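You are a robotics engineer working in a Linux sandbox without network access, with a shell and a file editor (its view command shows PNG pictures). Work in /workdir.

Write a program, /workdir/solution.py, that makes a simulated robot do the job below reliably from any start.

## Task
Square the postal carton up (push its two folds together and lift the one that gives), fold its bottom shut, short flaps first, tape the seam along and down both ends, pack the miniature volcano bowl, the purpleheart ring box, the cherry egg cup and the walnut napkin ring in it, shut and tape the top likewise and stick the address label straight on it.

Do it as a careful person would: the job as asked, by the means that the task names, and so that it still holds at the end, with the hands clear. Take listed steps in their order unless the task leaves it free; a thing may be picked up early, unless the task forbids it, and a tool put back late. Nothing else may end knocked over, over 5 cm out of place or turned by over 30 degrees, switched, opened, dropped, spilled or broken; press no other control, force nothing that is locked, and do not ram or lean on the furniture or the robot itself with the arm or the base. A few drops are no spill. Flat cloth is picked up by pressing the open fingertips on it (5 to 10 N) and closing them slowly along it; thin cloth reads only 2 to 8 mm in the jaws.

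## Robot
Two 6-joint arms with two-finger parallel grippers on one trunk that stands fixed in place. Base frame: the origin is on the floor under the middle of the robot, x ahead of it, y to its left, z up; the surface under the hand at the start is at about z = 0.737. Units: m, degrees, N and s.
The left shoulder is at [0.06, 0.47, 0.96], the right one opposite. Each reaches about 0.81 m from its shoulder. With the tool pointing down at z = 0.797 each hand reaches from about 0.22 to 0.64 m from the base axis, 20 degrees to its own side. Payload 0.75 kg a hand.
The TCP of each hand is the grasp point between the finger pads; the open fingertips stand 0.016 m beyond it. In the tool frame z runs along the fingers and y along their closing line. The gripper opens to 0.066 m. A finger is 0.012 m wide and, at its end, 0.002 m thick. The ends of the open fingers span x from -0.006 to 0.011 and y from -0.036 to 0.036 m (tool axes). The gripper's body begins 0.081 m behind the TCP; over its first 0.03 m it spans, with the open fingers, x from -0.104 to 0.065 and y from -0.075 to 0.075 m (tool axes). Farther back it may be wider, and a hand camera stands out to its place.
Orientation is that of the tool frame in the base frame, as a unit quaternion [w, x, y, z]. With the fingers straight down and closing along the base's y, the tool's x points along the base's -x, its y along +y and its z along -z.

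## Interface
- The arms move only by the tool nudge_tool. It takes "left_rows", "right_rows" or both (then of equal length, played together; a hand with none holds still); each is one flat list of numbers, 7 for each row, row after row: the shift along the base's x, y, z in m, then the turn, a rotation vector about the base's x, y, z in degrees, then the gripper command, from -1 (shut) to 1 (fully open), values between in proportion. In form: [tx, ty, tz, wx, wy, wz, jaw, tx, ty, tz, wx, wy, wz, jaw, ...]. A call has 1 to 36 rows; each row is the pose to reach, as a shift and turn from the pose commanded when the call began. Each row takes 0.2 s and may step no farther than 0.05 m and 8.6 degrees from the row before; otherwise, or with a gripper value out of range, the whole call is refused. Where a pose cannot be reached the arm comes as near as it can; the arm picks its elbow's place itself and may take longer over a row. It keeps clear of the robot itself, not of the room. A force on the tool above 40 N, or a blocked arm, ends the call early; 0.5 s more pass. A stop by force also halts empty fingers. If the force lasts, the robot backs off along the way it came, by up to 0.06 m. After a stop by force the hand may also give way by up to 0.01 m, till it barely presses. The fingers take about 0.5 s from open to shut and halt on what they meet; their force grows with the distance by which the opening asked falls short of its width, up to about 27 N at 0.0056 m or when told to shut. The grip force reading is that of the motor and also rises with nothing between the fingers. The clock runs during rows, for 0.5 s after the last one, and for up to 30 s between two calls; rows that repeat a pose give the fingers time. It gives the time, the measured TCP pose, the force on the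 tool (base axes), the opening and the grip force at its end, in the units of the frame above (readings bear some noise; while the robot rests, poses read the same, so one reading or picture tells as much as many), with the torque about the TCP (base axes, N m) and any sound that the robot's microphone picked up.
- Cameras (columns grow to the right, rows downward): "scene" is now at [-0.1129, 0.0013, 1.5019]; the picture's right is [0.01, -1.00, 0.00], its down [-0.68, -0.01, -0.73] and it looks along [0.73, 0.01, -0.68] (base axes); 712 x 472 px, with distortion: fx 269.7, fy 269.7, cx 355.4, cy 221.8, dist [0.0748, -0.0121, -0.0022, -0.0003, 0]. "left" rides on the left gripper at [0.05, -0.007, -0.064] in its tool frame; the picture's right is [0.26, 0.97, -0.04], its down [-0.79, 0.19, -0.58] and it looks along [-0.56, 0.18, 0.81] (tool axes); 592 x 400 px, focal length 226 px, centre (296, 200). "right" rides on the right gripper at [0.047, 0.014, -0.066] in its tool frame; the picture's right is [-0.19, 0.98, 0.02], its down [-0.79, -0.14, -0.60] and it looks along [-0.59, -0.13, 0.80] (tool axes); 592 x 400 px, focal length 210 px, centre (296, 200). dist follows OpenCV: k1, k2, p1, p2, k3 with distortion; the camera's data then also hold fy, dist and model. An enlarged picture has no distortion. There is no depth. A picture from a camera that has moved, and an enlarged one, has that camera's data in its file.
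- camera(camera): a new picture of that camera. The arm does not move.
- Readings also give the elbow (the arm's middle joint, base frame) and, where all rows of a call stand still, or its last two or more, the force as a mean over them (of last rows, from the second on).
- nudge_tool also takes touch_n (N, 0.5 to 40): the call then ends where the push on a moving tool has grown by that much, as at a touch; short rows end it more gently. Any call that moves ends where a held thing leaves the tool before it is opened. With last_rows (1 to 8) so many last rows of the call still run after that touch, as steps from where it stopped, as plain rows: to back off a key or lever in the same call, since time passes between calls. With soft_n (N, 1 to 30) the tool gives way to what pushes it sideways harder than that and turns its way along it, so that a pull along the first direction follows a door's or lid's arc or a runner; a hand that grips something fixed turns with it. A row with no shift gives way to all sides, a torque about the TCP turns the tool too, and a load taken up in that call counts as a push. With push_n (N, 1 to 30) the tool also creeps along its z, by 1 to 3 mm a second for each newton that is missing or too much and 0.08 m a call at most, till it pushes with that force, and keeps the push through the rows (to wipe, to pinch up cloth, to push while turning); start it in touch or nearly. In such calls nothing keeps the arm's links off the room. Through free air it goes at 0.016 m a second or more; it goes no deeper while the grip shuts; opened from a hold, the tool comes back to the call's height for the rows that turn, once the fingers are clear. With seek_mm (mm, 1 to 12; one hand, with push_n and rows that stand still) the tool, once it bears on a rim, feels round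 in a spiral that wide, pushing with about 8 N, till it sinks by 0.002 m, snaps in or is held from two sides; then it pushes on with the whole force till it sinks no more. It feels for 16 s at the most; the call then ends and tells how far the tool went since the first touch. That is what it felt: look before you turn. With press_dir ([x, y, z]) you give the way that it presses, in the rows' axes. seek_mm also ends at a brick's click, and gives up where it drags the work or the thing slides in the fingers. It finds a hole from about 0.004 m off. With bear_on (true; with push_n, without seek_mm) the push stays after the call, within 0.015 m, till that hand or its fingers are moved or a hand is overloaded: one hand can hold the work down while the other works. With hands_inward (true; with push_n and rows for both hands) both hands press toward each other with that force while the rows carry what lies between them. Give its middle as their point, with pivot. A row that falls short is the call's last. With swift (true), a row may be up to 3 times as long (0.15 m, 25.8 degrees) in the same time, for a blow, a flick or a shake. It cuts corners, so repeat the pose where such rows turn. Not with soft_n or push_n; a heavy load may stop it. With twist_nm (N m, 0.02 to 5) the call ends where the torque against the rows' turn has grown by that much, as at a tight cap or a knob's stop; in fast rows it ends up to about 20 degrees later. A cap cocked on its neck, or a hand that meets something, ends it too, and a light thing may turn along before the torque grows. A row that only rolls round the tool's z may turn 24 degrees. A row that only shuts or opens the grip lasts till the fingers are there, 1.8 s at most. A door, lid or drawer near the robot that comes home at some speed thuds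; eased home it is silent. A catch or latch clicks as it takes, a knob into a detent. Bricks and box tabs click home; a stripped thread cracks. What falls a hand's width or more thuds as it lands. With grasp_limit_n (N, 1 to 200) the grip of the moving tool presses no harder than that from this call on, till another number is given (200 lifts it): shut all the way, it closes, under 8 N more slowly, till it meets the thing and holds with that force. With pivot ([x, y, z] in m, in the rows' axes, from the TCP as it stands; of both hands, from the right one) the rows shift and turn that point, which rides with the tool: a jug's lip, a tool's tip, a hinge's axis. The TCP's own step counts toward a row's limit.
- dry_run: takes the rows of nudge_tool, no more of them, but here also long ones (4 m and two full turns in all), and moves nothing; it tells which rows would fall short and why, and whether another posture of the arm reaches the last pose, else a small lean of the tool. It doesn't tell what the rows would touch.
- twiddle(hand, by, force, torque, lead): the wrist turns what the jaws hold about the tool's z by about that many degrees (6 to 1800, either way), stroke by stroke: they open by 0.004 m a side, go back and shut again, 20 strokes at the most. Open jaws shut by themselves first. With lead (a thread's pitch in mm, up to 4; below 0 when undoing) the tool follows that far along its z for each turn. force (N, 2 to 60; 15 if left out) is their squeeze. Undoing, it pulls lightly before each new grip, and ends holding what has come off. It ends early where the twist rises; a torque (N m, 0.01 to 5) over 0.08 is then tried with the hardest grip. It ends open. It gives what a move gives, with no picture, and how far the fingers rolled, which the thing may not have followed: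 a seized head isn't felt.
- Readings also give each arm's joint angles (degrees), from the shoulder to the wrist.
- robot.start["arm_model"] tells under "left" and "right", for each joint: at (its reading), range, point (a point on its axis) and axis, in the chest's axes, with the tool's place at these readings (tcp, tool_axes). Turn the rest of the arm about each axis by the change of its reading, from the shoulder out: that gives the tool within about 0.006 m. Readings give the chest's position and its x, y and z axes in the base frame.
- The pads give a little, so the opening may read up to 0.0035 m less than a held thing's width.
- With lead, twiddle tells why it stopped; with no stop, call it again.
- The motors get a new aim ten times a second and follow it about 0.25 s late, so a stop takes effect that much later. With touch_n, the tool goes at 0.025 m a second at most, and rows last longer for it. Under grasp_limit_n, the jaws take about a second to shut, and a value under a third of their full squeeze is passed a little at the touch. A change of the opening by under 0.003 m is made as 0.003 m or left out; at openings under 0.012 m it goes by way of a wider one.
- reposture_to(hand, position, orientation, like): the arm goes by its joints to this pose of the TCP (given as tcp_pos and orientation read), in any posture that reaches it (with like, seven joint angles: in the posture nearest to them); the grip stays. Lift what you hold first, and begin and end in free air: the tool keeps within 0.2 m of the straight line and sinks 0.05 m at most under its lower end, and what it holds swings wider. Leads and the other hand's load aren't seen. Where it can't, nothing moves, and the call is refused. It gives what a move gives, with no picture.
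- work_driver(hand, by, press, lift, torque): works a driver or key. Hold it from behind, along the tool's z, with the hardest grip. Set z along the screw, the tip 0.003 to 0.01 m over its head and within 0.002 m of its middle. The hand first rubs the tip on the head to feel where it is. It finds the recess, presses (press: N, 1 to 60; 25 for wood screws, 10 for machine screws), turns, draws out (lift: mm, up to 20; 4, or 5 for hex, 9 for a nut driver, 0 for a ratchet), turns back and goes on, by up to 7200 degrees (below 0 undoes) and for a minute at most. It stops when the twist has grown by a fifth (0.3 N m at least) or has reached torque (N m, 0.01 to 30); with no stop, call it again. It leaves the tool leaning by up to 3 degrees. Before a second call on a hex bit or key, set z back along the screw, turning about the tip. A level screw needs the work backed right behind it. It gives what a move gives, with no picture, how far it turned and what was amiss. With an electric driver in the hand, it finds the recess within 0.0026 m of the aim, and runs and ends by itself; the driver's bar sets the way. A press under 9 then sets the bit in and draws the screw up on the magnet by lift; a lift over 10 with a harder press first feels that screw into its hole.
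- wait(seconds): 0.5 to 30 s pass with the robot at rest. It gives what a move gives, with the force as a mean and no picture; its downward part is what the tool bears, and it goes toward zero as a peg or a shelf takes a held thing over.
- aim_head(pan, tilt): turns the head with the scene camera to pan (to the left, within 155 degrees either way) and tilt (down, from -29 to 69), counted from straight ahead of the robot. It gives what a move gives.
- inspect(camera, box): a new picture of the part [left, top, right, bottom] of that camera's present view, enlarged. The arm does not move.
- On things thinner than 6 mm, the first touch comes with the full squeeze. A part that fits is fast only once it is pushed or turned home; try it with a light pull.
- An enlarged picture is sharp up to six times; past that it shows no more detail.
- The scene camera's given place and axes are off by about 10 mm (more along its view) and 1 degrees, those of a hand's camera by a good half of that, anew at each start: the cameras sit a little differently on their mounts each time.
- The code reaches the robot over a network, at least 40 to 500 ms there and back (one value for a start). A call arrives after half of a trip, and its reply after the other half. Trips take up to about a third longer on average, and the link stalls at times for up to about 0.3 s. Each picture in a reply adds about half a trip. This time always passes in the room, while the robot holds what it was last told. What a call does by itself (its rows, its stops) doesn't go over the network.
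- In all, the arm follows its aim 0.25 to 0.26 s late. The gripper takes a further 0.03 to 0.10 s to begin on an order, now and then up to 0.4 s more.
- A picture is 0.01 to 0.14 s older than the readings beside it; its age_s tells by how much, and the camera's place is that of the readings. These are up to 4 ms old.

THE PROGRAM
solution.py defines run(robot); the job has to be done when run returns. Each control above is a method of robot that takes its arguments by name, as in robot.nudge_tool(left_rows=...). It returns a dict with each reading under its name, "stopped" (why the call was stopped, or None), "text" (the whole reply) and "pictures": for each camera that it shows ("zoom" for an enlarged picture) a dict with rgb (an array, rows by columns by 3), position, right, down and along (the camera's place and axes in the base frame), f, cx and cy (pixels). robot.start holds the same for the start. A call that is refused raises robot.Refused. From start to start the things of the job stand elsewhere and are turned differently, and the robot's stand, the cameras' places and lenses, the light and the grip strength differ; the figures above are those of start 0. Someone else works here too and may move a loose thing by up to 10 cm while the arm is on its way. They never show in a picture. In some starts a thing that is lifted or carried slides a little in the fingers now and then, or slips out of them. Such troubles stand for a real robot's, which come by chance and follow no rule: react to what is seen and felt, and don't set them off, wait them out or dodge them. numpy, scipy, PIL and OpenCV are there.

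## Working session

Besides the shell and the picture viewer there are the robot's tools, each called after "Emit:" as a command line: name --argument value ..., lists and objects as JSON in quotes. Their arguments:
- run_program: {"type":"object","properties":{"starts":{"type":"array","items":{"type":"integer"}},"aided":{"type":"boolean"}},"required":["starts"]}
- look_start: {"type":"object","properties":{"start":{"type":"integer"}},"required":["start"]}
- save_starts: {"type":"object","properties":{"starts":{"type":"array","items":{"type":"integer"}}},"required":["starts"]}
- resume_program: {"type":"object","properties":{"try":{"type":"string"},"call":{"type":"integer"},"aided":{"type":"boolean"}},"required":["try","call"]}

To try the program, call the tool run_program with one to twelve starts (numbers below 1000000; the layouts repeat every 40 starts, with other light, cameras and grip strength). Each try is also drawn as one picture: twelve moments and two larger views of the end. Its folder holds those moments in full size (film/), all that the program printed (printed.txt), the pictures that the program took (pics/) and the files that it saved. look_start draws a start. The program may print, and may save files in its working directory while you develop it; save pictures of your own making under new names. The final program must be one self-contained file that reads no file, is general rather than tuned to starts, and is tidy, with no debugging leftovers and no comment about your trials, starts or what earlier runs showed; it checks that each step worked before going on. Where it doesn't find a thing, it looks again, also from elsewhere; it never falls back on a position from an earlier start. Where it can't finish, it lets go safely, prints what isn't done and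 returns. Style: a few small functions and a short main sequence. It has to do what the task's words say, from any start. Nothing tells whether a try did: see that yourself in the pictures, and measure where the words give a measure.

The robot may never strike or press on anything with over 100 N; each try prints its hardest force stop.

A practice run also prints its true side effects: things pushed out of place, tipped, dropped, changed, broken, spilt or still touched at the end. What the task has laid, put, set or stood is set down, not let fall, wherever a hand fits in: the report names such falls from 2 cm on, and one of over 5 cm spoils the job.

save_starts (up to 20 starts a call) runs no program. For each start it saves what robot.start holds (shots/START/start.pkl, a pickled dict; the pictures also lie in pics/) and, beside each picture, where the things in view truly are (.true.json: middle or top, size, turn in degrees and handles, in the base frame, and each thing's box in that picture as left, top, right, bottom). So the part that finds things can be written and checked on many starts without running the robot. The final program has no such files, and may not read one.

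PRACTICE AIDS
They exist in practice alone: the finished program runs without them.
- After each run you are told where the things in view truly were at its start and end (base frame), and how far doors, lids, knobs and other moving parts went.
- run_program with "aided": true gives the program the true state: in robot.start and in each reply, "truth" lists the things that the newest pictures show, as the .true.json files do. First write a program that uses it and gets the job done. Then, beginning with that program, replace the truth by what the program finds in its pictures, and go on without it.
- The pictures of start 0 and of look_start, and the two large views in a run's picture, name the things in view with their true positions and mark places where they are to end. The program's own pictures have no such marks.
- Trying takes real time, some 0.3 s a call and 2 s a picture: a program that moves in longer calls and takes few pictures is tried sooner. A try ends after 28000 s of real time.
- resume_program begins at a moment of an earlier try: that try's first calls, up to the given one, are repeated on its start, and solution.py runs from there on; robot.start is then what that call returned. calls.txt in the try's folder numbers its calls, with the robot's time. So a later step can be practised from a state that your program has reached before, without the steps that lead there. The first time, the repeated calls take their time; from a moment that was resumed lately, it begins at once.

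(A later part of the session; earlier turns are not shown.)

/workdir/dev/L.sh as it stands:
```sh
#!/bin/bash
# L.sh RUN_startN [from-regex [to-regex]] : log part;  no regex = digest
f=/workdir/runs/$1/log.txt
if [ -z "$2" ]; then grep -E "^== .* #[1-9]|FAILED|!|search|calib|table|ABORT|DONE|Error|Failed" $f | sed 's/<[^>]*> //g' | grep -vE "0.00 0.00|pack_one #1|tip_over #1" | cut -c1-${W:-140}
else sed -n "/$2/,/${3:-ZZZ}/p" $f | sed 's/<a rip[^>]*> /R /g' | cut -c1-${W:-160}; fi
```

Emit:
run_program --starts '[4,6,7,8,10,13,15,25,26,28]' --aided true

```text
start 4: the program ran to its end; ended at 1782 s after 975 calls; force stops 0; side effects: none; picture: runs/087_start4/film.png
truly, at the start (base frame, m): postal carton middle [0.36, -0.157, 0.742], turned -87.0 degrees; miniature volcano bowl middle [0.427, 0.125, 0.752], turned -98.0 degrees; postal carton inside top [0.316, -0.159, 0.819], turned -87.0 degrees; purpleheart ring box middle [0.455, 0.048, 0.762], turned -19.0 degrees; cherry egg cup middle [0.503, 0.149, 0.759], turned 61.0 degrees; walnut napkin ring middle [0.312, -0.008, 0.757], turned 141.0 degrees; address label middle [0.61, 0.07, 0.816], turned -100.0 degrees; jaw screw middle [0.39, 0.246, 0.775], turned -177.0 degrees; jaw screw middle [0.436, 0.248, 0.775], turned -177.0 degrees; jaw screw middle [0.482, 0.251, 0.775], turned -177.0 degrees; screw rack middle [0.482, 0.251, 0.759], turned -87.0 degrees; jaw screw middle [0.528, 0.254, 0.775], turned -177.0 degrees; postal carton left bottom flap middle [0.274, -0.132, 0.749], turned to 0.0 degrees (shut 90.0, open 0.0); red hex key middle [0.581, 0.257, 0.798], turned -87.0 degrees; postal carton left wall middle [0.358, -0.127, 0.749], turned to 2.0 degrees (shut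 90.0, open 0.0); postal carton front bottom flap middle [0.271, -0.162, 0.742], turned to 0.0 degrees (shut 90.0, open 0.0)
truly, at the end (base frame, m): postal carton middle [0.432, -0.029, 0.793], turned -18.0 degrees; miniature volcano bowl middle [0.379, -0.059, 0.759], turned -89.0 degrees; postal carton inside top [0.407, -0.102, 0.748], turned -18.0 degrees; purpleheart ring box middle [0.367, -0.117, 0.769], turned 122.0 degrees; cherry egg cup middle [0.432, -0.077, 0.765], turned 32.0 degrees; walnut napkin ring middle [0.424, -0.143, 0.763], turned 36.0 degrees; address label middle [0.61, 0.07, 0.816], turned -100.0 degrees; dovetail jaw middle [0.339, 0.509, 0.754], turned 47.0 degrees; dovetail jaw middle [0.423, 0.479, 0.754], turned -16.0 degrees; jaw screw middle [0.39, 0.246, 0.775], turned -177.0 degrees; jaw screw middle [0.436, 0.248, 0.775], turned -177.0 degrees; dovetail jaw middle [0.479, 0.595, 0.754], turned 109.0 degrees; jaw screw middle [0.482, 0.251, 0.775], turned -177.0 degrees; red tape gun middle [0.499, -0.463, 0.77], turned 9.0 degrees; red hex key middle [0.581, 0.257, 0.798], turned -87.0 degrees; screw rack middle [0.482, 0.251, 0.759], turned -87.0 degrees
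truly, parts that move: postal carton left bottom flap turns from 90 (shut) to 0 (open) degrees: 0 at the start, 0 to 153.9 on the way, 89.7 at the end; postal carton left wall turns from 90 (shut) to 0 (open) degrees: 2 at the start, 2 to 135 on the way, 87.6 at the end; postal carton front bottom flap turns from 90 (shut) to 0 (open) degrees: 0 at the start, -1.2 to 90.5 on the way, 90 at the end; postal carton left top flap turns from 90 (shut) to 0 (open) degrees: 0 at the start, 0 to 151.2 on the way, 90.9 at the end; postal carton front top flap turns from 90 (shut) to 0 (open) degrees: 0 at the start, -34.4 to 90.4 on the way, 52.7 at the end; postal carton back top flap turns from 90 (shut) to 0 (open) degrees: 0 at the start, -45.7 to 90.4 on the way, 53.3 at the end; postal carton back wall turns from 90 (shut) to 0 (open) degrees: 178 at the start, 45 to 178 on the way, 92.4 at the end; postal carton back bottom flap turns from 90 (shut) to 0 (open) degrees: 0 at the start, -8.4 to 90.5 on the way, 90 at the end

start 6: the program ran to its end; ended at 1099 s after 685 calls; force stops 0; side effects: none; picture: runs/087_start6/film.png
truly, at the start (base frame, m): postal carton middle [0.479, -0.125, 0.744], turned -95.0 degrees; miniature volcano bowl middle [0.376, 0.147, 0.752], turned 165.0 degrees; postal carton inside top [0.434, -0.122, 0.821], turned -95.0 degrees; purpleheart ring box middle [0.394, 0.03, 0.762], turned 65.0 degrees; cherry egg cup middle [0.481, 0.003, 0.761], turned -99.0 degrees; walnut napkin ring middle [0.478, 0.109, 0.759], turned -178.0 degrees; address label middle [0.615, 0.064, 0.817], turned -95.0 degrees; jaw screw middle [0.467, 0.268, 0.776], turned -174.0 degrees; jaw screw middle [0.512, 0.273, 0.776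], turned -174.0 degrees; postal carton back bottom flap middle [0.378, -0.268, 0.753], turned to 0.0 degrees (shut 90.0, open 0.0); screw rack middle [0.558, 0.277, 0.761], turned -84.0 degrees; postal carton front bottom flap middle [0.39, -0.118, 0.744], turned to 0.0 degrees (shut 90.0, open 0.0); postal carton back wall middle [0.467, -0.275, 0.753], turned to 178.0 degrees (shut 90.0, open 0.0); postal carton left bottom flap middle [0.397, -0.088, 0.75], turned to 0.0 degrees (shut 90.0, open 0.0); red hex key middle [0.658, 0.287, 0.799], turned -84.0 degrees; label feeder middle [0.641, 0.062, 0.78], turned -95.0 degrees
truly, at the end (base frame, m): postal carton middle [0.399, -0.002, 0.869], turned 165.0 degrees; miniature volcano bowl middle [0.376, 0.147, 0.752], turned 165.0 degrees; postal carton inside top [0.379, -0.076, 0.913], turned 165.0 degrees; purpleheart ring box middle [0.354, 0.222, 0.762], turned 65.0 degrees; cherry egg cup middle [0.43, 0.191, 0.761], turned -98.0 degrees; walnut napkin ring middle [0.478, 0.109, 0.759], turned -178.0 degrees; address label middle [0.615, 0.064, 0.817], turned -95.0 degrees; dovetail jaw middle [0.401, 0.435, 0.756], turned -32.0 degrees; dovetail jaw middle [0.44, 0.519, 0.756], turned 114.0 degrees; jaw screw middle [0.467, 0.268, 0.776], turned -174.0 degrees; red tape gun middle [0.481, -0.48, 0.771], turned 36.0 degrees; jaw screw middle [0.512, 0.273, 0.776], turned -174.0 degrees; postal carton back bottom flap middle [0.375, -0.115, 0.919], turned to 90.1 degrees (shut 90.0, open 0.0); postal carton back wall middle [0.365, -0.152, 0.869], turned to 87.6 degrees (shut 90.0, open 0.0); postal carton left bottom flap middle [0.448, -0.097, 0.913], turned to 93.7 degrees (shut 90.0, open 0.0); screw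 rack middle [0.558, 0.277, 0.761], turned -84.0 degrees
truly, parts that move: postal carton back bottom flap turns from 90 (shut) to 0 (open) degrees: 0 at the start, -6.4 to 90.5 on the way, 90.1 at the end; postal carton front bottom flap turns from 90 (shut) to 0 (open) degrees: 0 at the start, -1.4 to 90.5 on the way, 90.4 at the end; postal carton back wall turns from 90 (shut) to 0 (open) degrees: 178 at the start, 45 to 178 on the way, 87.6 at the end; postal carton left bottom flap turns from 90 (shut) to 0 (open) degrees: 0 at the start, 0 to 155.4 on the way, 93.7 at the end; postal carton left wall turns from 90 (shut) to 0 (open) degrees: 2 at the start, 2 to 135 on the way, 92.4 at the end; postal carton left top flap turns from 90 (shut) to 0 (open) degrees: 0 at the start, 0 to 0 on the way, -0 at the end; postal carton front top flap turns from 90 (shut) to 0 (open) degrees: 0 at the start, 0 to 4.8 on the way, 1.8 at the end; postal carton back top flap turns from 90 (shut) to 0 (open) degrees: 0 at the start, -1.8 to 2.5 on the way, 0.3 at the end

start 7: the program ran to its end; ended at 1744 s after 913 calls; force stops 0; side effects: none; picture: runs/087_start7/film.png
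truly, at the start (base frame, m): postal carton middle [0.473, -0.124, 0.737], turned -75.0 degrees; miniature volcano bowl middle [0.461, 0.034, 0.746], turned -83.0 degrees; postal carton inside top [0.43, -0.135, 0.814], turned -75.0 degrees; purpleheart ring box middle [0.295, 0.096, 0.756], turned -143.0 degrees; cherry egg cup middle [0.355, 0.146, 0.755], turned -115.0 degrees; walnut napkin ring middle [0.392, 0.043, 0.751], turned 124.0 degrees; address label middle [0.576, 0.11, 0.81], turned -76.0 degrees; jaw screw middle [0.359, 0.239, 0.769], turned -163.0 degrees; postal carton front bottom flap middle [0.387, -0.146, 0.737], turned to 0.0 degrees (shut 90.0, open 0.0); postal carton back bottom flap middle [0.426, -0.291, 0.746], turned to 0.0 degrees (shut 90.0, open 0.0); postal carton left bottom flap middle [0.384, -0.116, 0.743], turned to 0.0 degrees (shut 90.0, open 0.0); jaw screw middle [0.403, 0.252, 0.769], turned -163.0 degrees; jaw screw middle [0.446, 0.266, 0.769], turned -163.0 degrees; postal carton back wall middle [0.512, -0.268, 0.746], turned to 178.0 degrees (shut 90.0, open 0.0); postal carton left wall middle [0.466, -0.094, 0.743], turned to 2.0 degrees (shut 90.0, open 0.0); screw rack middle [0.446, 0.266, 0.754], turned -73.0 degrees
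truly, at the end (base frame, m): postal carton middle [0.426, -0.027, 0.787], turned -18.0 degrees; miniature volcano bowl middle [0.368, -0.054, 0.753], turned -74.0 degrees; postal carton inside top [0.402, -0.1, 0.743], turned -18.0 degrees; purpleheart ring box middle [0.353, -0.12, 0.763], turned 41.0 degrees; cherry egg cup middle [0.432, -0.075, 0.76], turned -140.0 degrees; walnut napkin ring middle [0.416, -0.141, 0.757], turned -30.0 degrees; address label middle [0.576, 0.11, 0.81], turned -76.0 degrees; dovetail jaw middle [0.33, 0.486, 0.749], turned 9.0 degrees; dovetail jaw middle [0.393, 0.541, 0.749], turned 160.0 degrees; dovetail jaw middle [0.298, 0.597, 0.749], turned 62.0 degrees; jaw screw middle [0.359, 0.239, 0.769], turned -163.0 degrees; jaw screw middle [0.403, 0.252, 0.769], turned -163.0 degrees; red hex key middle [0.542, 0.296, 0.792], turned -73.0 degrees; jaw screw middle [0.446, 0.266, 0.769], turned -163.0 degrees; screw rack middle [0.446, 0.266, 0.754], turned -73.0 degrees; dovetail jaw middle [0.461, 0.627, 0.749], turned 57.0 degrees
truly, parts that move: postal carton front bottom flap turns from 90 (shut) to 0 (open) degrees: 0 at the start, -1.3 to 90.6 on the way, 90 at the end; postal carton back bottom flap turns from 90 (shut) to 0 (open) degrees: 0 at the start, -9.1 to 90.6 on the way, 90 at the end; postal carton left bottom flap turns from 90 (shut) to 0 (open) degrees: 0 at the start, 0 to 153 on the way, 89.7 at the end; postal carton back wall turns from 90 (shut) to 0 (open) degrees: 178 at the start, 45 to 178 on the way, 90.3 at the end; postal carton left wall turns from 90 (shut) to 0 (open) degrees: 2 at the start, 2 to 135 on the way, 89.7 at the end; postal carton left top flap turns from 90 (shut) to 0 (open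) degrees: 0 at the start, -0.6 to 141.5 on the way, 87.4 at the end; postal carton front top flap turns from 90 (shut) to 0 (open) degrees: 0 at the start, -35.8 to 90.3 on the way, 52.6 at the end; postal carton back top flap turns from 90 (shut) to 0 (open) degrees: 0 at the start, -43 to 90.5 on the way, 53.4 at the end

start 8: the program ran to its end; ended at 1710 s after 979 calls; force stops 0; side effects: none; picture: runs/087_start8/film.png
truly, at the start (base frame, m): postal carton middle [0.426, -0.071, 0.74], turned -60.0 degrees; miniature volcano bowl middle [0.369, 0.163, 0.749], turned -44.0 degrees; postal carton inside top [0.388, -0.093, 0.817], turned -60.0 degrees; purpleheart ring box middle [0.399, 0.245, 0.758], turned -89.0 degrees; cherry egg cup middle [0.306, 0.091, 0.758], turned -13.0 degrees; walnut napkin ring middle [0.281, 0.194, 0.754], turned 80.0 degrees; address label middle [0.526, 0.18, 0.814], turned -66.0 degrees; red hex key middle [0.493, 0.303, 0.796], turned -98.0 degrees; jaw screw middle [0.44, 0.311, 0.773], turned 172.0 degrees; jaw screw middle [0.394, 0.318, 0.773], turned 172.0 degrees; jaw screw middle [0.349, 0.325, 0.773], turned 172.0 degrees; label feeder middle [0.55, 0.191, 0.776], turned -66.0 degrees; screw rack middle [0.394, 0.318, 0.757], turned -98.0 degrees; jaw screw middle [0.303, 0.331, 0.773], turned 172.0 degrees; postal carton left bottom flap middle [0.338, -0.088, 0.747], turned to 0.0 degrees (shut 90.0, open 0.0); postal carton front bottom flap middle [0.35, -0.116, 0.74], turned to 0.0 degrees (shut 90.0, open 0.0)
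truly, at the end (base frame, m): postal carton middle [0.424, -0.025, 0.791], turned -16.0 degrees; miniature volcano bowl middle [0.372, -0.057, 0.756], turned -73.0 degrees; postal carton inside top [0.403, -0.099, 0.746], turned -16.0 degrees; purpleheart ring box middle [0.363, -0.119, 0.765], turned 82.0 degrees; cherry egg cup middle [0.429, -0.071, 0.764], turned 9.0 degrees; walnut napkin ring middle [0.422, -0.142, 0.761], turned -67.0 degrees; address label middle [0.526, 0.18, 0.814], turned -66.0 degrees; jaw screw middle [0.303, 0.331, 0.773], turned 172.0 degrees; jaw screw middle [0.349, 0.325, 0.773], turned 172.0 degrees; jaw screw middle [0.394, 0.318, 0.773], turned 172.0 degrees; red hex key middle [0.493, 0.303, 0.796], turned -98.0 degrees; dovetail jaw middle [0.323, 0.579, 0.752], turned -24.0 degrees; jaw screw middle [0.44, 0.311, 0.773], turned 172.0 degrees; screw rack middle [0.394, 0.318, 0.757], turned -98.0 degrees; dovetail jaw middle [0.316, 0.653, 0.752], turned 70.0 degrees; dovetail jaw middle [0.406, 0.705, 0.752], turned 102.0 degrees
truly, parts that move: postal carton left bottom flap turns from 90 (shut) to 0 (open) degrees: 0 at the start, 0 to 156.1 on the way, 89.7 at the end; postal carton front bottom flap turns from 90 (shut) to 0 (open) degrees: 0 at the start, -1.2 to 90.5 on the way, 90 at the end; postal carton left wall turns from 90 (shut) to 0 (open) degrees: 2 at the start, 2 to 135 on the way, 87.5 at the end; postal carton left top flap turns from 90 (shut) to 0 (open) degrees: 0 at the start, 0 to 152.3 on the way, 90.7 at the end; postal carton front top flap turns from 90 (shut) to 0 (open) degrees: 0 at the start, -38.6 to 90.3 on the way, 90.3 at the end; postal carton back wall turns from 90 (shut) to 0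 (open) degrees: 178 at the start, 45 to 178 on the way, 92.5 at the end; postal carton back top flap turns from 90 (shut) to 0 (open) degrees: 0 at the start, -46.3 to 90.4 on the way, 90.2 at the end; postal carton back bottom flap turns from 90 (shut) to 0 (open) degrees: 0 at the start, -9.3 to 90.6 on the way, 90 at the end

start 10: the program ran to its end; ended at 1059 s after 588 calls; force stops 0; side effects: none; picture: runs/087_start10/film.png
truly, at the start (base frame, m): postal carton middle [0.42, -0.167, 0.749], turned -79.0 degrees; miniature volcano bowl middle [0.344, 0.145, 0.757], turned -107.0 degrees; postal carton inside top [0.376, -0.176, 0.825], turned -79.0 degrees; purpleheart ring box middle [0.396, 0.031, 0.768], turned -119.0 degrees; cherry egg cup middle [0.475, 0.034, 0.768], turned 121.0 degrees; walnut napkin ring middle [0.454, 0.161, 0.763], turned 3.0 degrees; address label middle [0.601, 0.083, 0.822], turned -102.0 degrees; postal carton left bottom flap middle [0.331, -0.154, 0.755], turned to 0.0 degrees (shut 90.0, open 0.0); postal carton front bottom flap middle [0.333, -0.184, 0.749], turned to 0.0 degrees (shut 90.0, open 0.0); postal carton left wall middle [0.414, -0.138, 0.755], turned to 2.0 degrees (shut 90.0, open 0.0); postal carton back bottom flap middle [0.361, -0.331, 0.758], turned to 0.0 degrees (shut 90.0, open 0.0); screw rack middle [0.518, 0.252, 0.765], turned -111.0 degrees; postal carton back wall middle [0.449, -0.314, 0.758], turned to 178.0 degrees (shut 90.0, open 0.0); red hex key middle [0.611, 0.215, 0.804], turned -111.0 degrees; postal carton left top flap middle [0.498, -0.122, 0.755], turned to 0.0 degrees (shut 90.0, open 0.0); postal carton front top flap middle [0.507,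 -0.15, 0.749], turned to 0.0 degrees (shut 90.0, open 0.0)
truly, at the end (base frame, m): postal carton middle [0.427, -0.037, 0.873], turned 160.0 degrees; miniature volcano bowl middle [0.344, 0.145, 0.757], turned -107.0 degrees; postal carton inside top [0.401, -0.11, 0.918], turned 160.0 degrees; purpleheart ring box middle [0.396, 0.031, 0.768], turned -119.0 degrees; cherry egg cup middle [0.475, 0.034, 0.768], turned 121.0 degrees; walnut napkin ring middle [0.454, 0.161, 0.763], turned 3.0 degrees; address label middle [0.601, 0.083, 0.822], turned -102.0 degrees; dovetail jaw middle [0.397, 0.446, 0.76], turned -4.0 degrees; dovetail jaw middle [0.429, 0.55, 0.76], turned 42.0 degrees; postal carton back bottom flap middle [0.385, -0.153, 0.947], turned to 53.3 degrees (shut 90.0, open 0.0); postal carton back wall middle [0.374, -0.182, 0.873], turned to 90.2 degrees (shut 90.0, open 0.0); dovetail jaw middle [0.502, 0.558, 0.76], turned 148.0 degrees; postal carton left bottom flap middle [0.465, -0.133, 0.918], turned to 93.1 degrees (shut 90.0, open 0.0); red tape gun middle [0.522, -0.494, 0.776], turned 9.0 degrees; screw rack middle [0.518, 0.252, 0.765], turned -111.0 degrees; postal carton left wall middle [0.501, -0.146, 0.873], turned to 89.8 degrees (shut 90.0, open 0.0)
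truly, parts that move: postal carton left bottom flap turns from 90 (shut) to 0 (open) degrees: 0 at the start, 0 to 154.9 on the way, 93.1 at the end; postal carton front bottom flap turns from 90 (shut) to 0 (open) degrees: 0 at the start, -1.3 to 90.4 on the way, 52.7 at the end; postal carton left wall turns from 90 (shut) to 0 (open) degrees: 2 at the start, 2 to 135 on the way, 89.8 at the end; postal carton back bottom flap turns from 90 (shut) to 0 (open) degrees: 0 at the start, -9.6 to 90.5 on the way, 53.3 at the end; postal carton back wall turns from 90 (shut) to 0 (open) degrees: 178 at the start, 45 to 178 on the way, 90.2 at the end; postal carton left top flap turns from 90 (shut) to 0 (open) degrees: 0 at the start, 0 to 0 on the way, 0 at the end; postal carton front top flap turns from 90 (shut) to 0 (open) degrees: 0 at the start, 0 to 1.7 on the way, 0.7 at the end; postal carton back top flap turns from 90 (shut) to 0 (open) degrees: 0 at the start, -2.1 to 2.5 on the way, 0.3 at the end

start 13: the program ran to its end; ended at 1495 s after 725 calls; force stops 0; side effects: none; picture: runs/087_start13/film.png
truly, at the start (base frame, m): postal carton middle [0.37, -0.13, 0.74], turned -94.0 degrees; miniature volcano bowl middle [0.264, 0.101, 0.748], turned -169.0 degrees; postal carton inside top [0.325, -0.127, 0.816], turned -94.0 degrees; purpleheart ring box middle [0.643, -0.097, 0.757], turned 65.0 degrees; cherry egg cup middle [0.391, 0.122, 0.759], turned 98.0 degrees; walnut napkin ring middle [0.344, 0.066, 0.754], turned 83.0 degrees; address label middle [0.522, 0.084, 0.813], turned -81.0 degrees; jaw screw middle [0.366, 0.217, 0.772], turned -169.0 degrees; jaw screw middle [0.411, 0.225, 0.772], turned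 -169.0 degrees; postal carton back wall middle [0.36, -0.279, 0.749], turned to 178.0 degrees (shut 90.0, open 0.0); jaw screw middle [0.457, 0.234, 0.772], turned -169.0 degrees; postal carton left wall middle [0.372, -0.099, 0.746], turned to 2.0 degrees (shut 90.0, open 0.0); postal carton back top flap middle [0.449, -0.285, 0.749], turned to 0.0 degrees (shut 90.0, open 0.0); postal carton back bottom flap middle [0.271, -0.273, 0.749], turned to 0.0 degrees (shut 90.0, open 0.0); postal carton front top flap middle [0.458, -0.135, 0.74], turned to 0.0 degrees (shut 90.0, open 0.0); postal carton left top flap middle [0.456, -0.105, 0.746], turned to 0.0 degrees (shut 90.0, open 0.0)
truly, at the end (base frame, m): postal carton middle [0.436, -0.049, 0.79], turned -19.0 degrees; miniature volcano bowl middle [0.385, -0.075, 0.755], turned -91.0 degrees; postal carton inside top [0.411, -0.121, 0.746], turned -19.0 degrees; cherry egg cup middle [0.439, -0.095, 0.764], turned 30.0 degrees; walnut napkin ring middle [0.43, -0.163, 0.761], turned -62.0 degrees; address label middle [0.423, -0.094, 0.844], turned -109.0 degrees; dovetail jaw middle [0.274, 0.473, 0.751], turned 9.0 degrees; dovetail jaw middle [0.302, 0.601, 0.751], turned 52.0 degrees; dovetail jaw middle [0.457, 0.549, 0.751], turned 81.0 degrees; jaw screw middle [0.366, 0.217, 0.772], turned -169.0 degrees; jaw screw middle [0.411, 0.225, 0.772], turned -169.0 degrees; jaw screw middle [0.457, 0.234, 0.772], turned -169.0 degrees; red tape gun middle [0.487, -0.478, 0.767], turned -42.0 degrees; red hex key middle [0.555, 0.252, 0.795], turned -79.0 degrees; screw rack middle [0.457, 0.234, 0.756], turned -79.0 degrees; postal carton back top flap middle [0.404, -0.16, 0.841], turned to 90.1 degrees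 (shut 90.0, open 0.0)
truly, parts that move: postal carton back wall turns from 90 (shut) to 0 (open) degrees: 178 at the start, 45 to 178 on the way, 92.6 at the end; postal carton left wall turns from 90 (shut) to 0 (open) degrees: 2 at the start, 2 to 135 on the way, 87.4 at the end; postal carton back top flap turns from 90 (shut) to 0 (open) degrees: 0 at the start, -44.3 to 90.4 on the way, 90.1 at the end; postal carton back bottom flap turns from 90 (shut) to 0 (open) degrees: 0 at the start, -10 to 90.4 on the way, 90 at the end; postal carton front top flap turns from 90 (shut) to 0 (open) degrees: 0 at the start, -35.3 to 90.3 on the way, 88.9 at the end; postal carton left top flap turns from 90 (shut) to 0 (open) degrees: 0 at the start, 0 to 152.3 on the way, 90.4 at the end; postal carton left bottom flap turns from 90 (shut) to 0 (open) degrees: 0 at the start, 0 to 153.1 on the way, 89.7 at the end; postal carton front bottom flap turns from 90 (shut) to 0 (open) degrees: 0 at the start, -1.3 to 90.3 on the way, 90 at the end

start 15: the program ran to its end; ended at 1009 s after 645 calls; force stops 2, the hardest at 58 N; side effects: none; picture: runs/087_start15/film.png
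truly, at the start (base frame, m): postal carton middle [0.386, -0.164, 0.743], turned 5.0 degrees; miniature volcano bowl middle [0.399, 0.034, 0.752], turned 169.0 degrees; postal carton inside top [0.39, -0.208, 0.82], turned 5.0 degrees; purpleheart ring box middle [0.372, 0.152, 0.762], turned 170.0 degrees; cherry egg cup middle [0.311, 0.004, 0.762], turned 22.0 degrees; walnut napkin ring middle [0.308, 0.147, 0.757], turned 29.0 degrees; address label middle [0.5, 0.074, 0.817], turned -90.0 degrees; postal carton left wall middle [0.356, -0.166, 0.75], turned to 2.0 degrees (shut 90.0, open 0.0); postal carton left bottom flap middle [0.363, -0.251, 0.75], turned to 0.0 degrees (shut 90.0, open 0.0); postal carton front bottom flap middle [0.393, -0.252, 0.743], turned to 0.0 degrees (shut 90.0, open 0.0); postal carton left top flap middle [0.35, -0.081, 0.75], turned to 0.0 degrees (shut 90.0, open 0.0); postal carton front top flap middle [0.379, -0.075, 0.743], turned to 0.0 degrees (shut 90.0, open 0.0); postal carton back wall middle [0.536, -0.152, 0.752], turned to 178.0 degrees (shut 90.0, open 0.0); postal carton back bottom flap middle [0.543, -0.24, 0.752], turned to 0.0 degrees (shut 90.0, open 0.0); red tape gun middle [0.456, -0.381, 0.77], turned -22.0 degrees; red hex key middle [0.516, 0.214, 0.798], turned -117.0 degrees
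truly, at the end (base frame, m): postal carton middle [0.406, -0.192, 0.897], turned 156.0 degrees; miniature volcano bowl middle [0.294, 0.167, 0.752], turned -107.0 degrees; postal carton inside top [0.388, -0.232, 0.82], turned 156.0 degrees; purpleheart ring box middle [0.294, 0.233, 0.762], turned 170.0 degrees; cherry egg cup middle [0.291, 0.339, 0.762], turned 20.0 degrees; walnut napkin ring middle [0.388, 0.178, 0.757], turned 29.0 degrees; address label middle [0.509, 0.068, 0.817], turned -84.0 degrees; jaw screw middle [0.344, 0.299, 0.775], turned 153.0 degrees; dovetail jaw middle [0.385, 0.523, 0.755], turned -42.0 degrees; postal carton front bottom flap middle [0.385, -0.238, 0.859], turned to 90.1 degrees (shut 90.0, open 0.0); dovetail jaw middle [0.384, 0.654, 0.755], turned 84.0 degrees; screw rack middle [0.426, 0.258, 0.76], turned -117.0 degrees; postal carton left bottom flap middle [0.447, -0.26, 0.822], turned to 92.9 degrees (shut 90.0, open 0.0); red hex key middle [0.516, 0.214, 0.798], turned -117.0 degrees; postal carton left wall middle [0.501, -0.235, 0.82], turned to 87.5 degrees (shut 90.0, open 0.0); dovetail jaw middle [0.533, 0.602, 0.755], turned 72.0 degrees
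truly, parts that move: postal carton left wall turns from 90 (shut) to 0 (open) degrees: 2 at the start, 2 to 135 on the way, 87.5 at the end; postal carton left bottom flap turns from 90 (shut) to 0 (open) degrees: 0 at the start, 0 to 158.1 on the way, 92.9 at the end; postal carton front bottom flap turns from 90 (shut) to 0 (open) degrees: 0 at the start, -1.4 to 90.5 on the way, 90.1 at the end; postal carton left top flap turns from 90 (shut) to 0 (open) degrees: 0 at the start, -39 to 1.4 on the way, -39 at the end; postal carton front top flap turns from 90 (shut) to 0 (open) degrees: 0 at the start, -1.3 to 8.2 on the way, 0.3 at the end; postal carton back wall turns from 90 (shut) to 0 (open) degrees: 178 at the start, 45 to 178 on the way, 92.5 at the end; postal carton back bottom flap turns from 90 (shut) to 0 (open) degrees: 0 at the start, -12.1 to 90.6 on the way, 90.4 at the end; postal carton back top flap turns from 90 (shut) to 0 (open) degrees: 0 at the start, -8.3 to 17.5 on the way, 17.3 at the end

start 25: the program ran to its end; ended at 1245 s after 697 calls; force stops 0; side effects: none; picture: runs/087_start25/film.png
truly, at the start (base frame, m): postal carton middle [0.381, 0.011, 0.75], turned -80.0 degrees; miniature volcano bowl middle [0.296, 0.233, 0.758], turned 178.0 degrees; postal carton inside top [0.337, 0.003, 0.827], turned -80.0 degrees; purpleheart ring box middle [0.404, 0.201, 0.768], turned -165.0 degrees; cherry egg cup middle [0.262, 0.13, 0.769], turned -73.0 degrees; walnut napkin ring middle [0.36, 0.257, 0.765], turned -106.0 degrees; address label middle [0.517, 0.225, 0.823], turned -99.0 degrees; jaw screw middle [0.325, 0.348, 0.782], turned -158.0 degrees; jaw screw middle [0.367, 0.365, 0.782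], turned -158.0 degrees; postal carton left bottom flap middle [0.293, 0.026, 0.756], turned to 0.0 degrees (shut 90.0, open 0.0); postal carton front bottom flap middle [0.294, -0.005, 0.75], turned to 0.0 degrees (shut 90.0, open 0.0); jaw screw middle [0.41, 0.382, 0.782], turned -158.0 degrees; red hex key middle [0.503, 0.419, 0.805], turned -68.0 degrees; postal carton left wall middle [0.376, 0.04, 0.756], turned to 2.0 degrees (shut 90.0, open 0.0); jaw screw middle [0.453, 0.399, 0.782], turned -158.0 degrees; screw rack middle [0.41, 0.382, 0.767], turned -68.0 degrees
truly, at the end (base frame, m): postal carton middle [0.424, -0.053, 0.801], turned -19.0 degrees; miniature volcano bowl middle [0.375, -0.084, 0.765], turned -89.0 degrees; postal carton inside top [0.399, -0.126, 0.756], turned -19.0 degrees; purpleheart ring box middle [0.355, -0.144, 0.775], turned 1.0 degrees; cherry egg cup middle [0.428, -0.103, 0.775], turned -93.0 degrees; walnut napkin ring middle [0.416, -0.167, 0.771], turned 104.0 degrees; address label middle [0.517, 0.225, 0.823], turned -99.0 degrees; jaw screw middle [0.325, 0.348, 0.782], turned -158.0 degrees; jaw screw middle [0.367, 0.365, 0.782], turned -158.0 degrees; red hex key middle [0.503, 0.419, 0.805], turned -68.0 degrees; jaw screw middle [0.41, 0.382, 0.782], turned -158.0 degrees; jaw screw middle [0.453, 0.399, 0.782], turned -158.0 degrees; screw rack middle [0.41, 0.382, 0.767], turned -68.0 degrees; dovetail jaw middle [0.333, 0.628, 0.762], turned 124.0 degrees; dovetail jaw middle [0.225, 0.624, 0.762], turned -33.0 degrees; postal carton back top flap middle [0.389, -0.171, 0.874], turned to 53.3 degrees (shut 90.0, open 0.0)
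truly, parts that move: postal carton left bottom flap turns from 90 (shut) to 0 (open) degrees: 0 at the start, 0 to 156.6 on the way, 89.7 at the end; postal carton front bottom flap turns from 90 (shut) to 0 (open) degrees: 0 at the start, -1.3 to 90.6 on the way, 90 at the end; postal carton left wall turns from 90 (shut) to 0 (open) degrees: 2 at the start, 2 to 99.8 on the way, 87.8 at the end; postal carton left top flap turns from 90 (shut) to 0 (open) degrees: 0 at the start, -0.4 to 152.6 on the way, 90.7 at the end; postal carton front top flap turns from 90 (shut) to 0 (open) degrees: 0 at the start, -34.7 to 90.3 on the way, 52.5 at the end; postal carton back top flap turns from 90 (shut) to 0 (open) degrees: 0 at the start, -44.2 to 90.4 on the way, 53.3 at the end; postal carton back wall turns from 90 (shut) to 0 (open) degrees: 178 at the start, 45 to 178 on the way, 92.2 at the end; postal carton back bottom flap turns from 90 (shut) to 0 (open) degrees: 0 at the start, -8.9 to 90.6 on the way, 90 at the end

start 26: the program ran to its end; ended at 1016 s after 548 calls; force stops 0; side effects: none; picture: runs/087_start26/film.png
truly, at the start (base frame, m): postal carton middle [0.372, -0.2, 0.743], turned -97.0 degrees; miniature volcano bowl middle [0.455, -0.019, 0.752], turned 62.0 degrees; postal carton inside top [0.328, -0.194, 0.82], turned -97.0 degrees; purpleheart ring box middle [0.402, 0.1, 0.762], turned -109.0 degrees; cherry egg cup middle [0.306, 0.032, 0.762], turned -10.0 degrees; walnut napkin ring middle [0.34, 0.105, 0.757], turned -75.0 degrees; address label middle [0.58, 0.0, 0.816], turned -122.0 degrees; postal carton left wall middle [0.376, -0.17, 0.749], turned to 2.0 degrees (shut 90.0, open 0.0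); postal carton left top flap middle [0.46, -0.181, 0.749], turned to 0.0 degrees (shut 90.0, open 0.0); postal carton front top flap middle [0.46, -0.211, 0.743], turned to 0.0 degrees (shut 90.0, open 0.0); jaw screw middle [0.409, 0.218, 0.775], turned 155.0 degrees; postal carton back wall middle [0.353, -0.348, 0.752], turned to 178.0 degrees (shut 90.0, open 0.0); postal carton back top flap middle [0.441, -0.36, 0.752], turned to 0.0 degrees (shut 90.0, open 0.0); postal carton left bottom flap middle [0.292, -0.159, 0.749], turned to 0.0 degrees (shut 90.0, open 0.0); postal carton front bottom flap middle [0.284, -0.188, 0.743], turned to 0.0 degrees (shut 90.0, open 0.0); red hex key middle [0.583, 0.137, 0.798], turned -115.0 degrees
truly, at the end (base frame, m): postal carton middle [0.497, -0.014, 0.794], turned -40.0 degrees; miniature volcano bowl middle [0.433, -0.017, 0.759], turned 72.0 degrees; purpleheart ring box middle [0.398, -0.078, 0.769], turned 27.0 degrees; cherry egg cup middle [0.499, -0.067, 0.769], turned -64.0 degrees; walnut napkin ring middle [0.446, -0.119, 0.764], turned 131.0 degrees; address label middle [0.581, 0.0, 0.816], turned -122.0 degrees; dovetail jaw middle [0.367, 0.469, 0.755], turned 22.0 degrees; dovetail jaw middle [0.358, 0.35, 0.755], turned -10.0 degrees; dovetail jaw middle [0.492, 0.559, 0.755], turned 140.0 degrees; jaw screw middle [0.409, 0.218, 0.775], turned 155.0 degrees; red tape gun middle [0.457, -0.545, 0.77], turned 32.0 degrees; postal carton back top flap middle [0.4, -0.139, 0.882], turned to -6.3 degrees (shut 90.0, open 0.0); dovetail jaw middle [0.553, 0.515, 0.755], turned 72.0 degrees; jaw screw middle [0.492, 0.179, 0.775], turned 155.0 degrees
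truly, parts that move: postal carton left wall turns from 90 (shut) to 0 (open) degrees: 2 at the start, 2 to 135 on the way, 87.4 at the end; postal carton left top flap turns from 90 (shut) to 0 (open) degrees: 0 at the start, -0.3 to 156.1 on the way, 92.3 at the end; postal carton front top flap turns from 90 (shut) to 0 (open) degrees: 0 at the start, -36.8 to 86 on the way, 49.7 at the end; postal carton back wall turns from 90 (shut) to 0 (open) degrees: 178 at the start, 45 to 178 on the way, 92.6 at the end; postal carton back top flap turns from 90 (shut) to 0 (open) degrees: 0 at the start, -43.3 to 1.5 on the way, -6.3 at the end; postal carton left bottom flap turns from 90 (shut) to 0 (open) degrees: 0 at the start, 0 to 155.1 on the way, 89.7 at the end; postal carton front bottom flap turns from 90 (shut) to 0 (open) degrees: 0 at the start, -1.3 to 90.5 on the way, 90 at the end; postal carton back bottom flap turns from 90 (shut) to 0 (open) degrees: 0 at the start, -9.5 to 90.5 on the way, 90 at the end

start 28: the program ran to its end; ended at 1676 s after 979 calls; force stops 0; side effects: none; picture: runs/087_start28/film.png
truly, at the start (base frame, m): postal carton middle [0.38, -0.021, 0.742], turned -87.0 degrees; miniature volcano bowl middle [0.284, 0.175, 0.75], turned 37.0 degrees; postal carton inside top [0.335, -0.023, 0.819], turned -87.0 degrees; purpleheart ring box middle [0.649, 0.098, 0.76], turned 5.0 degrees; cherry egg cup middle [0.365, 0.213, 0.762], turned 164.0 degrees; walnut napkin ring middle [0.398, 0.282, 0.755], turned -82.0 degrees; address label middle [0.563, 0.238, 0.815], turned -112.0 degrees; postal carton back wall middle [0.388, -0.17, 0.751], turned to 178.0 degrees (shut 90.0, open 0.0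); postal carton back bottom flap middle [0.299, -0.175, 0.751], turned to 0.0 degrees (shut 90.0, open 0.0); postal carton left wall middle [0.378, 0.009, 0.748], turned to 2.0 degrees (shut 90.0, open 0.0); postal carton front bottom flap middle [0.291, -0.025, 0.742], turned to 0.0 degrees (shut 90.0, open 0.0); postal carton left bottom flap middle [0.293, 0.005, 0.748], turned to 0.0 degrees (shut 90.0, open 0.0); jaw screw middle [0.332, 0.392, 0.774], turned 178.0 degrees; jaw screw middle [0.378, 0.39, 0.774], turned 178.0 degrees; postal carton back top flap middle [0.477, -0.166, 0.751], turned to 0.0 degrees (shut 90.0, open 0.0); red hex key middle [0.524, 0.385, 0.797], turned -92.0 degrees
truly, at the end (base frame, m): postal carton middle [0.423, -0.004, 0.793], turned -28.0 degrees; miniature volcano bowl middle [0.363, -0.021, 0.758], turned 102.0 degrees; postal carton inside top [0.388, -0.072, 0.748], turned -28.0 degrees; cherry egg cup middle [0.428, -0.049, 0.768], turned 124.0 degrees; walnut napkin ring middle [0.398, -0.115, 0.762], turned 112.0 degrees; address label middle [0.559, 0.239, 0.815], turned -115.0 degrees; jaw screw middle [0.332, 0.392, 0.774], turned 178.0 degrees; jaw screw middle [0.378, 0.39, 0.774], turned 178.0 degrees; jaw screw middle [0.424, 0.389, 0.774], turned 178.0 degrees; red hex key middle [0.524, 0.385, 0.797], turned -92.0 degrees; screw rack middle [0.424, 0.389, 0.759], turned -92.0 degrees; jaw screw middle [0.47, 0.387, 0.774], turned 178.0 degrees; dovetail jaw middle [0.309, 0.592, 0.754], turned 10.0 degrees; red tape gun middle [0.482, -0.368, 0.769], turned 40.0 degrees; dovetail jaw middle [0.456, 0.666, 0.754], turned 86.0 degrees; postal carton back top flap middle [0.371, -0.116, 0.866], turned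 to 53.3 degrees (shut 90.0, open 0.0)
truly, parts that move: postal carton back wall turns from 90 (shut) to 0 (open) degrees: 178 at the start, 45 to 178 on the way, 92.1 at the end; postal carton back bottom flap turns from 90 (shut) to 0 (open) degrees: 0 at the start, -8.9 to 90.6 on the way, 90 at the end; postal carton left wall turns from 90 (shut) to 0 (open) degrees: 2 at the start, 2 to 135 on the way, 87.9 at the end; postal carton front bottom flap turns from 90 (shut) to 0 (open) degrees: 0 at the start, -1.3 to 90.5 on the way, 90 at the end; postal carton left bottom flap turns from 90 (shut) to 0 (open) degrees: 0 at the start, 0 to 152.6 on the way, 89.7 at the end; postal carton back top flap turns from 90 (shut) to 0 (open) degrees: 0 at the start, -45.3 to 90.3 on the way, 53.3 at the end; postal carton left top flap turns from 90 (shut) to 0 (open) degrees: 0 at the start, -0.9 to 150.6 on the way, 89.7 at the end; postal carton front top flap turns from 90 (shut) to 0 (open) degrees: 0 at the start, -38.2 to 90.3 on the way, 52.5 at the end
```

```bash
cd /workdir; for s in 4 6 7 8 10 13 15 25 26 28; do echo "# $s"; W=120 dev/L.sh 087_start$s | grep -vE "calib|table|search|left the tool" | head -24; done
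```

```text
# 4
  642 FAILED the tape gun does not follow the seam @1356: 428 -23 793 yaw -18 tilt 90 a 88 bb90 bl90 tb90 tf80 tl91 tr91
== 13 tape #1 call 660 t 1289 cpu 103
  792 FAILED the tape gun does not follow the seam @1356: 428 -5 793 yaw -18 tilt 90 a 88 bb90 bl90 tb90 tf80 tl91 tr91 
== 13 tape #2 call 810 t 1517 cpu 126
  !! centre box 1 45 -19
  953 FAILED the tape gun does not follow the seam @1356: 432 -29 793 yaw -18 tilt 90 a 88 bb90 bl90 tb90 tf80 tl91 tr91
== 13 tape #3 call 971 t 1772 cpu 152
ABORT                             ~~~~~^^^^^^^^^^^^^^^^^^
    if g.attempt >= MAXTRY and step is tape: raise RuntimeError('maxtry')
RuntimeError: maxtry
# 6
  284 FAILED the tape gun does not follow the seam @1356: 406 -29 869 yaw 163 tilt 90 a 91 bb90 bf81 bl94 br93 | l -2 -2
== 4 tape #1 call 302 t 575 cpu 53
  !! centre box -23 28 -16
  447 FAILED the tape gun does not follow the seam @1356: 421 -28 868 yaw 163 tilt 90 a 91 bb90 bf81 bl94 br92 | l 0 1 -
== 4 tape #2 call 465 t 794 cpu 77
  !! limit 486 right -99 sing 82 28 38 0 28 25 82 -48 main:203/_run_code:88/tape:1353/aim:1324
  662 FAILED the tape gun does not follow the seam @1361: 398 -2 869 yaw 165 tilt 90 a 92 bb90 bf90 bl94 br92 | l -12 -8
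== 4 tape #3 call 681 t 1092 cpu 109
ABORT                             ~~~~~^^^^^^^^^^^^^^^^^^
    if g.attempt >= MAXTRY and step is tape: raise RuntimeError('maxtry')
RuntimeError: maxtry
# 7
  653 FAILED the tape gun does not follow the seam @1356: 423 -22 787 yaw -19 tilt 90 a 90 bb90 bl90 tb90 tf81 tl90 tr93
== 13 tape #1 call 669 t 1333 cpu 109
  730 FAILED the tape gun does not follow the seam @1356: 402 8 787 yaw -16 tilt 90 a 90 bb90 bl90 tb90 tf81 tl92 tr92 |
== 13 tape #2 call 746 t 1477 cpu 121
  !! centre box -25 59 -16
  893 FAILED the tape gun does not follow the seam @1356: 426 -27 787 yaw -18 tilt 90 a 90 bb90 bl90 tb90 tf81 tl90 tr92
== 13 tape #3 call 909 t 1734 cpu 148
ABORT                             ~~~~~^^^^^^^^^^^^^^^^^^
    if g.attempt >= MAXTRY and step is tape: raise RuntimeError('maxtry')
RuntimeError: maxtry
# 8
  477 FAILED the ring box is not in the hand @876: 416 -40 791 yaw -10 tilt 90 a -1 bf90 tf-20 | l -2 0 -3 F -0 1 2 g 0
== 10 pack_one #2 call 502 t 960 cpu 89
  655 FAILED the tape gun does not follow the seam @1356: 434 -23 791 yaw -18 tilt 90 a 88 bb90 bl90 tb90 tf80 tl91 tr91
== 13 tape #1 call 673 t 1247 cpu 113
  801 FAILED the tape gun does not follow the seam @1356: 437 -1 791 yaw -18 tilt 90 a 88 bb90 bl90 tb90 tf80 tl91 tr91 
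== 13 tape #2 call 819 t 1451 cpu 135
  !! centre box 9 47 -18
  ! 822 the left wrist leant on something, up to 12 N
  ! 823 the left wrist leant on something, up to 19 N
  ! 824 the left wrist leant on something, up to 16 N
  ! 826 the left wrist leant on something, up to 9 N
== 13 tape #3 call 975 t 1701 cpu 161
ABORT                             ~~~~~^^^^^^^^^^^^^^^^^^
    if g.attempt >= MAXTRY and step is tape: raise RuntimeError('maxtry')
RuntimeError: maxtry
# 10
  300 FAILED the tape gun does not follow the seam @1356: 398 -30 873 yaw 166 tilt 90 a 92 bb90 bf82 bl93 br92 | l 0 -0 
== 4 tape #1 call 318 t 623 cpu 52
  387 FAILED the tape gun does not follow the seam @1356: 386 -2 874 yaw 168 tilt 90 a 91 bb90 bf80 bl93 br92 | l -4 -2 
== 4 tape #2 call 405 t 776 cpu 64
  !! centre box -33 54 -10
  566 FAILED the tape gun does not follow the seam @1356: 426 -34 873 yaw 160 tilt 90 a 91 bb90 bf80 bl93 br92 | l -4 -5
== 4 tape #3 call 584 t 1050 cpu 92
ABORT                             ~~~~~^^^^^^^^^^^^^^^^^^
    if g.attempt >= MAXTRY and step is tape: raise RuntimeError('maxtry')
RuntimeError: maxtry
# 13
  !! no better spot volcano bowl
  ! 381 right hand out of reach, approached as far as the arm can: row 3 (row 3: the arm would meet the robot's body; sh
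  383 FAILED a move was cut short @872: 433 -49 790 yaw -16 tilt 90 a 87 bf90 bl90 tf-18 | r 1 1 -0 F 2 8 0 g 66
  ! 401 right hand out of reach, approached as far as the arm can: row 3 (row 3: the arm would meet the robot's body; sh
  403 FAILED a move was cut short @872: 433 -49 790 yaw -16 tilt 90 a 87 bf90 bl90 tf-18 | r -0 -1 0 F -3 -7 -0 g 66
== 7 pack_one #2 call 411 t 848 cpu 64
DONE
# 15
== 4 tape #1 call 369 t 619 cpu 57
  !! limit 456 right -99 sing 91 37 41 0 29 24 91 -67 run_code:88/tape:1354/roll:1333/aim:1324
  !! limit 458 right -99 sing 88 35 28 0 50 15 88 -76 ain:203/_run_code:88/tape:1354/roll:1334
  !! limit 462 right -99 sing 97 36 38 0 31 15 97 -77 run_code:88/tape:1354/roll:1333/aim:1324
  ! 462 right hand out of reach, approached as far as the arm can: row 3 (row 3: the arm is stretched; short by 0.012 m 
  464 FAILED a move was cut short @1354: 328 5 868 yaw -175 tilt 90 a 87 bb90 bf90 bl95 br94 | l 2 -2 -2 F 2 -2 16 g 53 
  !! limit 465 right -99 sing 99 37 49 0 20 15 105 -80 ule_as_main:203/_run_code:88/let_go:1488
  ! 465 right hand out of reach, approached as far as the arm can: row 1 (row 1: the arm is stretched; short by 0.008 m 
  !! centre box -84 52 8
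  539 FAILED a place is out of the left arm's reach @1150: 396 -36 899 yaw 162 tilt 89 a 87 bb90 bl94
== 5 tip_over #2 call 545 t 829 cpu 78
  546 FAILED a place is out of the left arm's reach @1150: 396 -36 899 yaw 162 tilt 89 a 87 bb90 bl94
  ! 554 stopped in row 4 (right hand): the force on the tool passed its limit at 58 N (the readings are from after the s
  557 FAILED a move was cut short @1166: 396 -39 868 yaw 167 tilt 90 a 88 bb90 bf90 bl94 br96 | l -0 0 0 F -3 4 -1 g 65 
== 6 spread_flaps #1 call 563 t 854 cpu 81
  !! centre box -31 4 -14
  !! resync left 7 1 23
  !! resync right 3 7 22
  ! 579 stopped in row 10 (right hand): the force on the tool passed its limit at 45 N (the readings are from after the 
  582 FAILED a move was cut short @1167: 413 -80 875 yaw 165 tilt 94 a 88 bb90 bf90 bl94 br96 tb16 | l -1 -0 -0 F 1 -1 1
== 6 spread_flaps #2 call 588 t 898 cpu 86
  !! resync left 9 3 24
  !! resync right 5 6 23
== 6 spread_flaps #3 call 602 t 922 cpu 94
# 25
  621 FAILED the tape gun does not follow the seam @1356: 421 -22 800 yaw -16 tilt 90 a 88 bb90 bl90 tb90 tf81 tl91 tr91
== 13 tape #1 call 639 t 1137 cpu 103
  657 FAILED a thing slipped from the hand @1352: 420 0 800 yaw -15 tilt 90 a 88 bb90 bf90 bl90 tb88 tf78 tl91 tr91 | l 
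  !! resync left -2 -16 39
== 13 tape #2 call 667 t 1195 cpu 106
  !! centre box 2 51 -14
  ! 670 the left wrist leant on something, up to 4 N
  ! 671 the left wrist leant on something, up to 9 N
  ! 672 the left wrist leant on something, up to 10 N
  685 FAILED the tape gun was not found @1349: 424 -53 801 yaw -19 tilt 90 a -1 
== 13 tape #3 call 693 t 1238 cpu 115
ABORT                             ~~~~~^^^^^^^^^^^^^^^^^^
    if g.attempt >= MAXTRY and step is tape: raise RuntimeError('maxtry')
RuntimeError: maxtry
# 26
  388 FAILED the egg cup is not in the hand @876: 425 -50 794 yaw -21 tilt 90 a 88 bl91 tf-18 | l -3 2 -2 F -0 2 1 g 0
== 11 fold_short_flaps #1 call 491 t 912 cpu 85
== 12 fold_long_flaps #1 call 509 t 971 cpu 88
  !! centre box 48 48 -40
  510 FAILED a place is out of the left arm's reach @1132: 497 -14 794 yaw -40 tilt 90 a -1 tb-6
== 12 fold_long_flaps #2 call 516 t 979 cpu 89
  !! centre box 49 48 -40
  517 FAILED a place is out of the left arm's reach @1132: 497 -14 794 yaw -40 tilt 90 a -1 tb-6
== 12 fold_long_flaps #3 call 523 t 987 cpu 90
  !! centre box 49 48 -40
  524 FAILED a place is out of the left arm's reach @1132: 497 -14 794 yaw -40 tilt 90 a -1 tb-6
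== 12 fold_long_flaps #4 call 530 t 995 cpu 92
  !! centre box 49 48 -40
  531 FAILED a place is out of the left arm's reach @1132: 497 -14 794 yaw -40 tilt 90 a -1 tb-6
== 12 fold_long_flaps #5 call 537 t 1002 cpu 93
  !! centre box 48 48 -40
  538 FAILED a place is out of the left arm's reach @1132: 497 -14 794 yaw -40 tilt 90 a -1 tb-6
ABORT Traceback (most recent call last):
    raise Failed(reason)
<run_path>.Failed: a place is out of the left arm's reach
# 28
  336 FAILED the tape gun does not follow the seam @1356: 414 -34 867 yaw 165 tilt 90 a 89 bb91 bf85 bl94 br96 tb6 | l 2
== 4 tape #1 call 352 t 577 cpu 54
  !! resync left -34 -16 -1
  ! 491 right hand out of reach, approached as far as the arm can: row 2 (row 2: the arm would meet the robot's body; sh
  493 FAILED a move was cut short @1361: 310 3 867 yaw 171 tilt 90 a 88 bb90 bf90 bl92 br93 | l -10 -5 -1 F -2 2 19 g 53
== 4 tape #2 call 512 t 805 cpu 83
  !! centre box -104 51 -9
  857 FAILED the tape gun does not follow the seam @1356: 423 -39 793 yaw -24 tilt 90 a 88 bb90 bl90 tb90 tf82 tl90 tr90
== 13 tape #1 call 873 t 1483 cpu 142
  887 FAILED the long flaps did not stay down @1351: 426 -18 793 yaw -23 tilt 90 a 88 bb90 bl90 tb90 tf79 tl90 tr90 | l 
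== 13 tape #2 call 903 t 1550 cpu 146
  959 FAILED the tape gun does not follow the seam @1356: 425 -3 793 yaw -26 tilt 90 a 88 bb90 bl90 tb90 tf81 tl90 tr90 
== 13 tape #3 call 975 t 1669 cpu 157
ABORT                             ~~~~~^^^^^^^^^^^^^^^^^^
    if g.attempt >= MAXTRY and step is tape: raise RuntimeError('maxtry')
RuntimeError: maxtry
```

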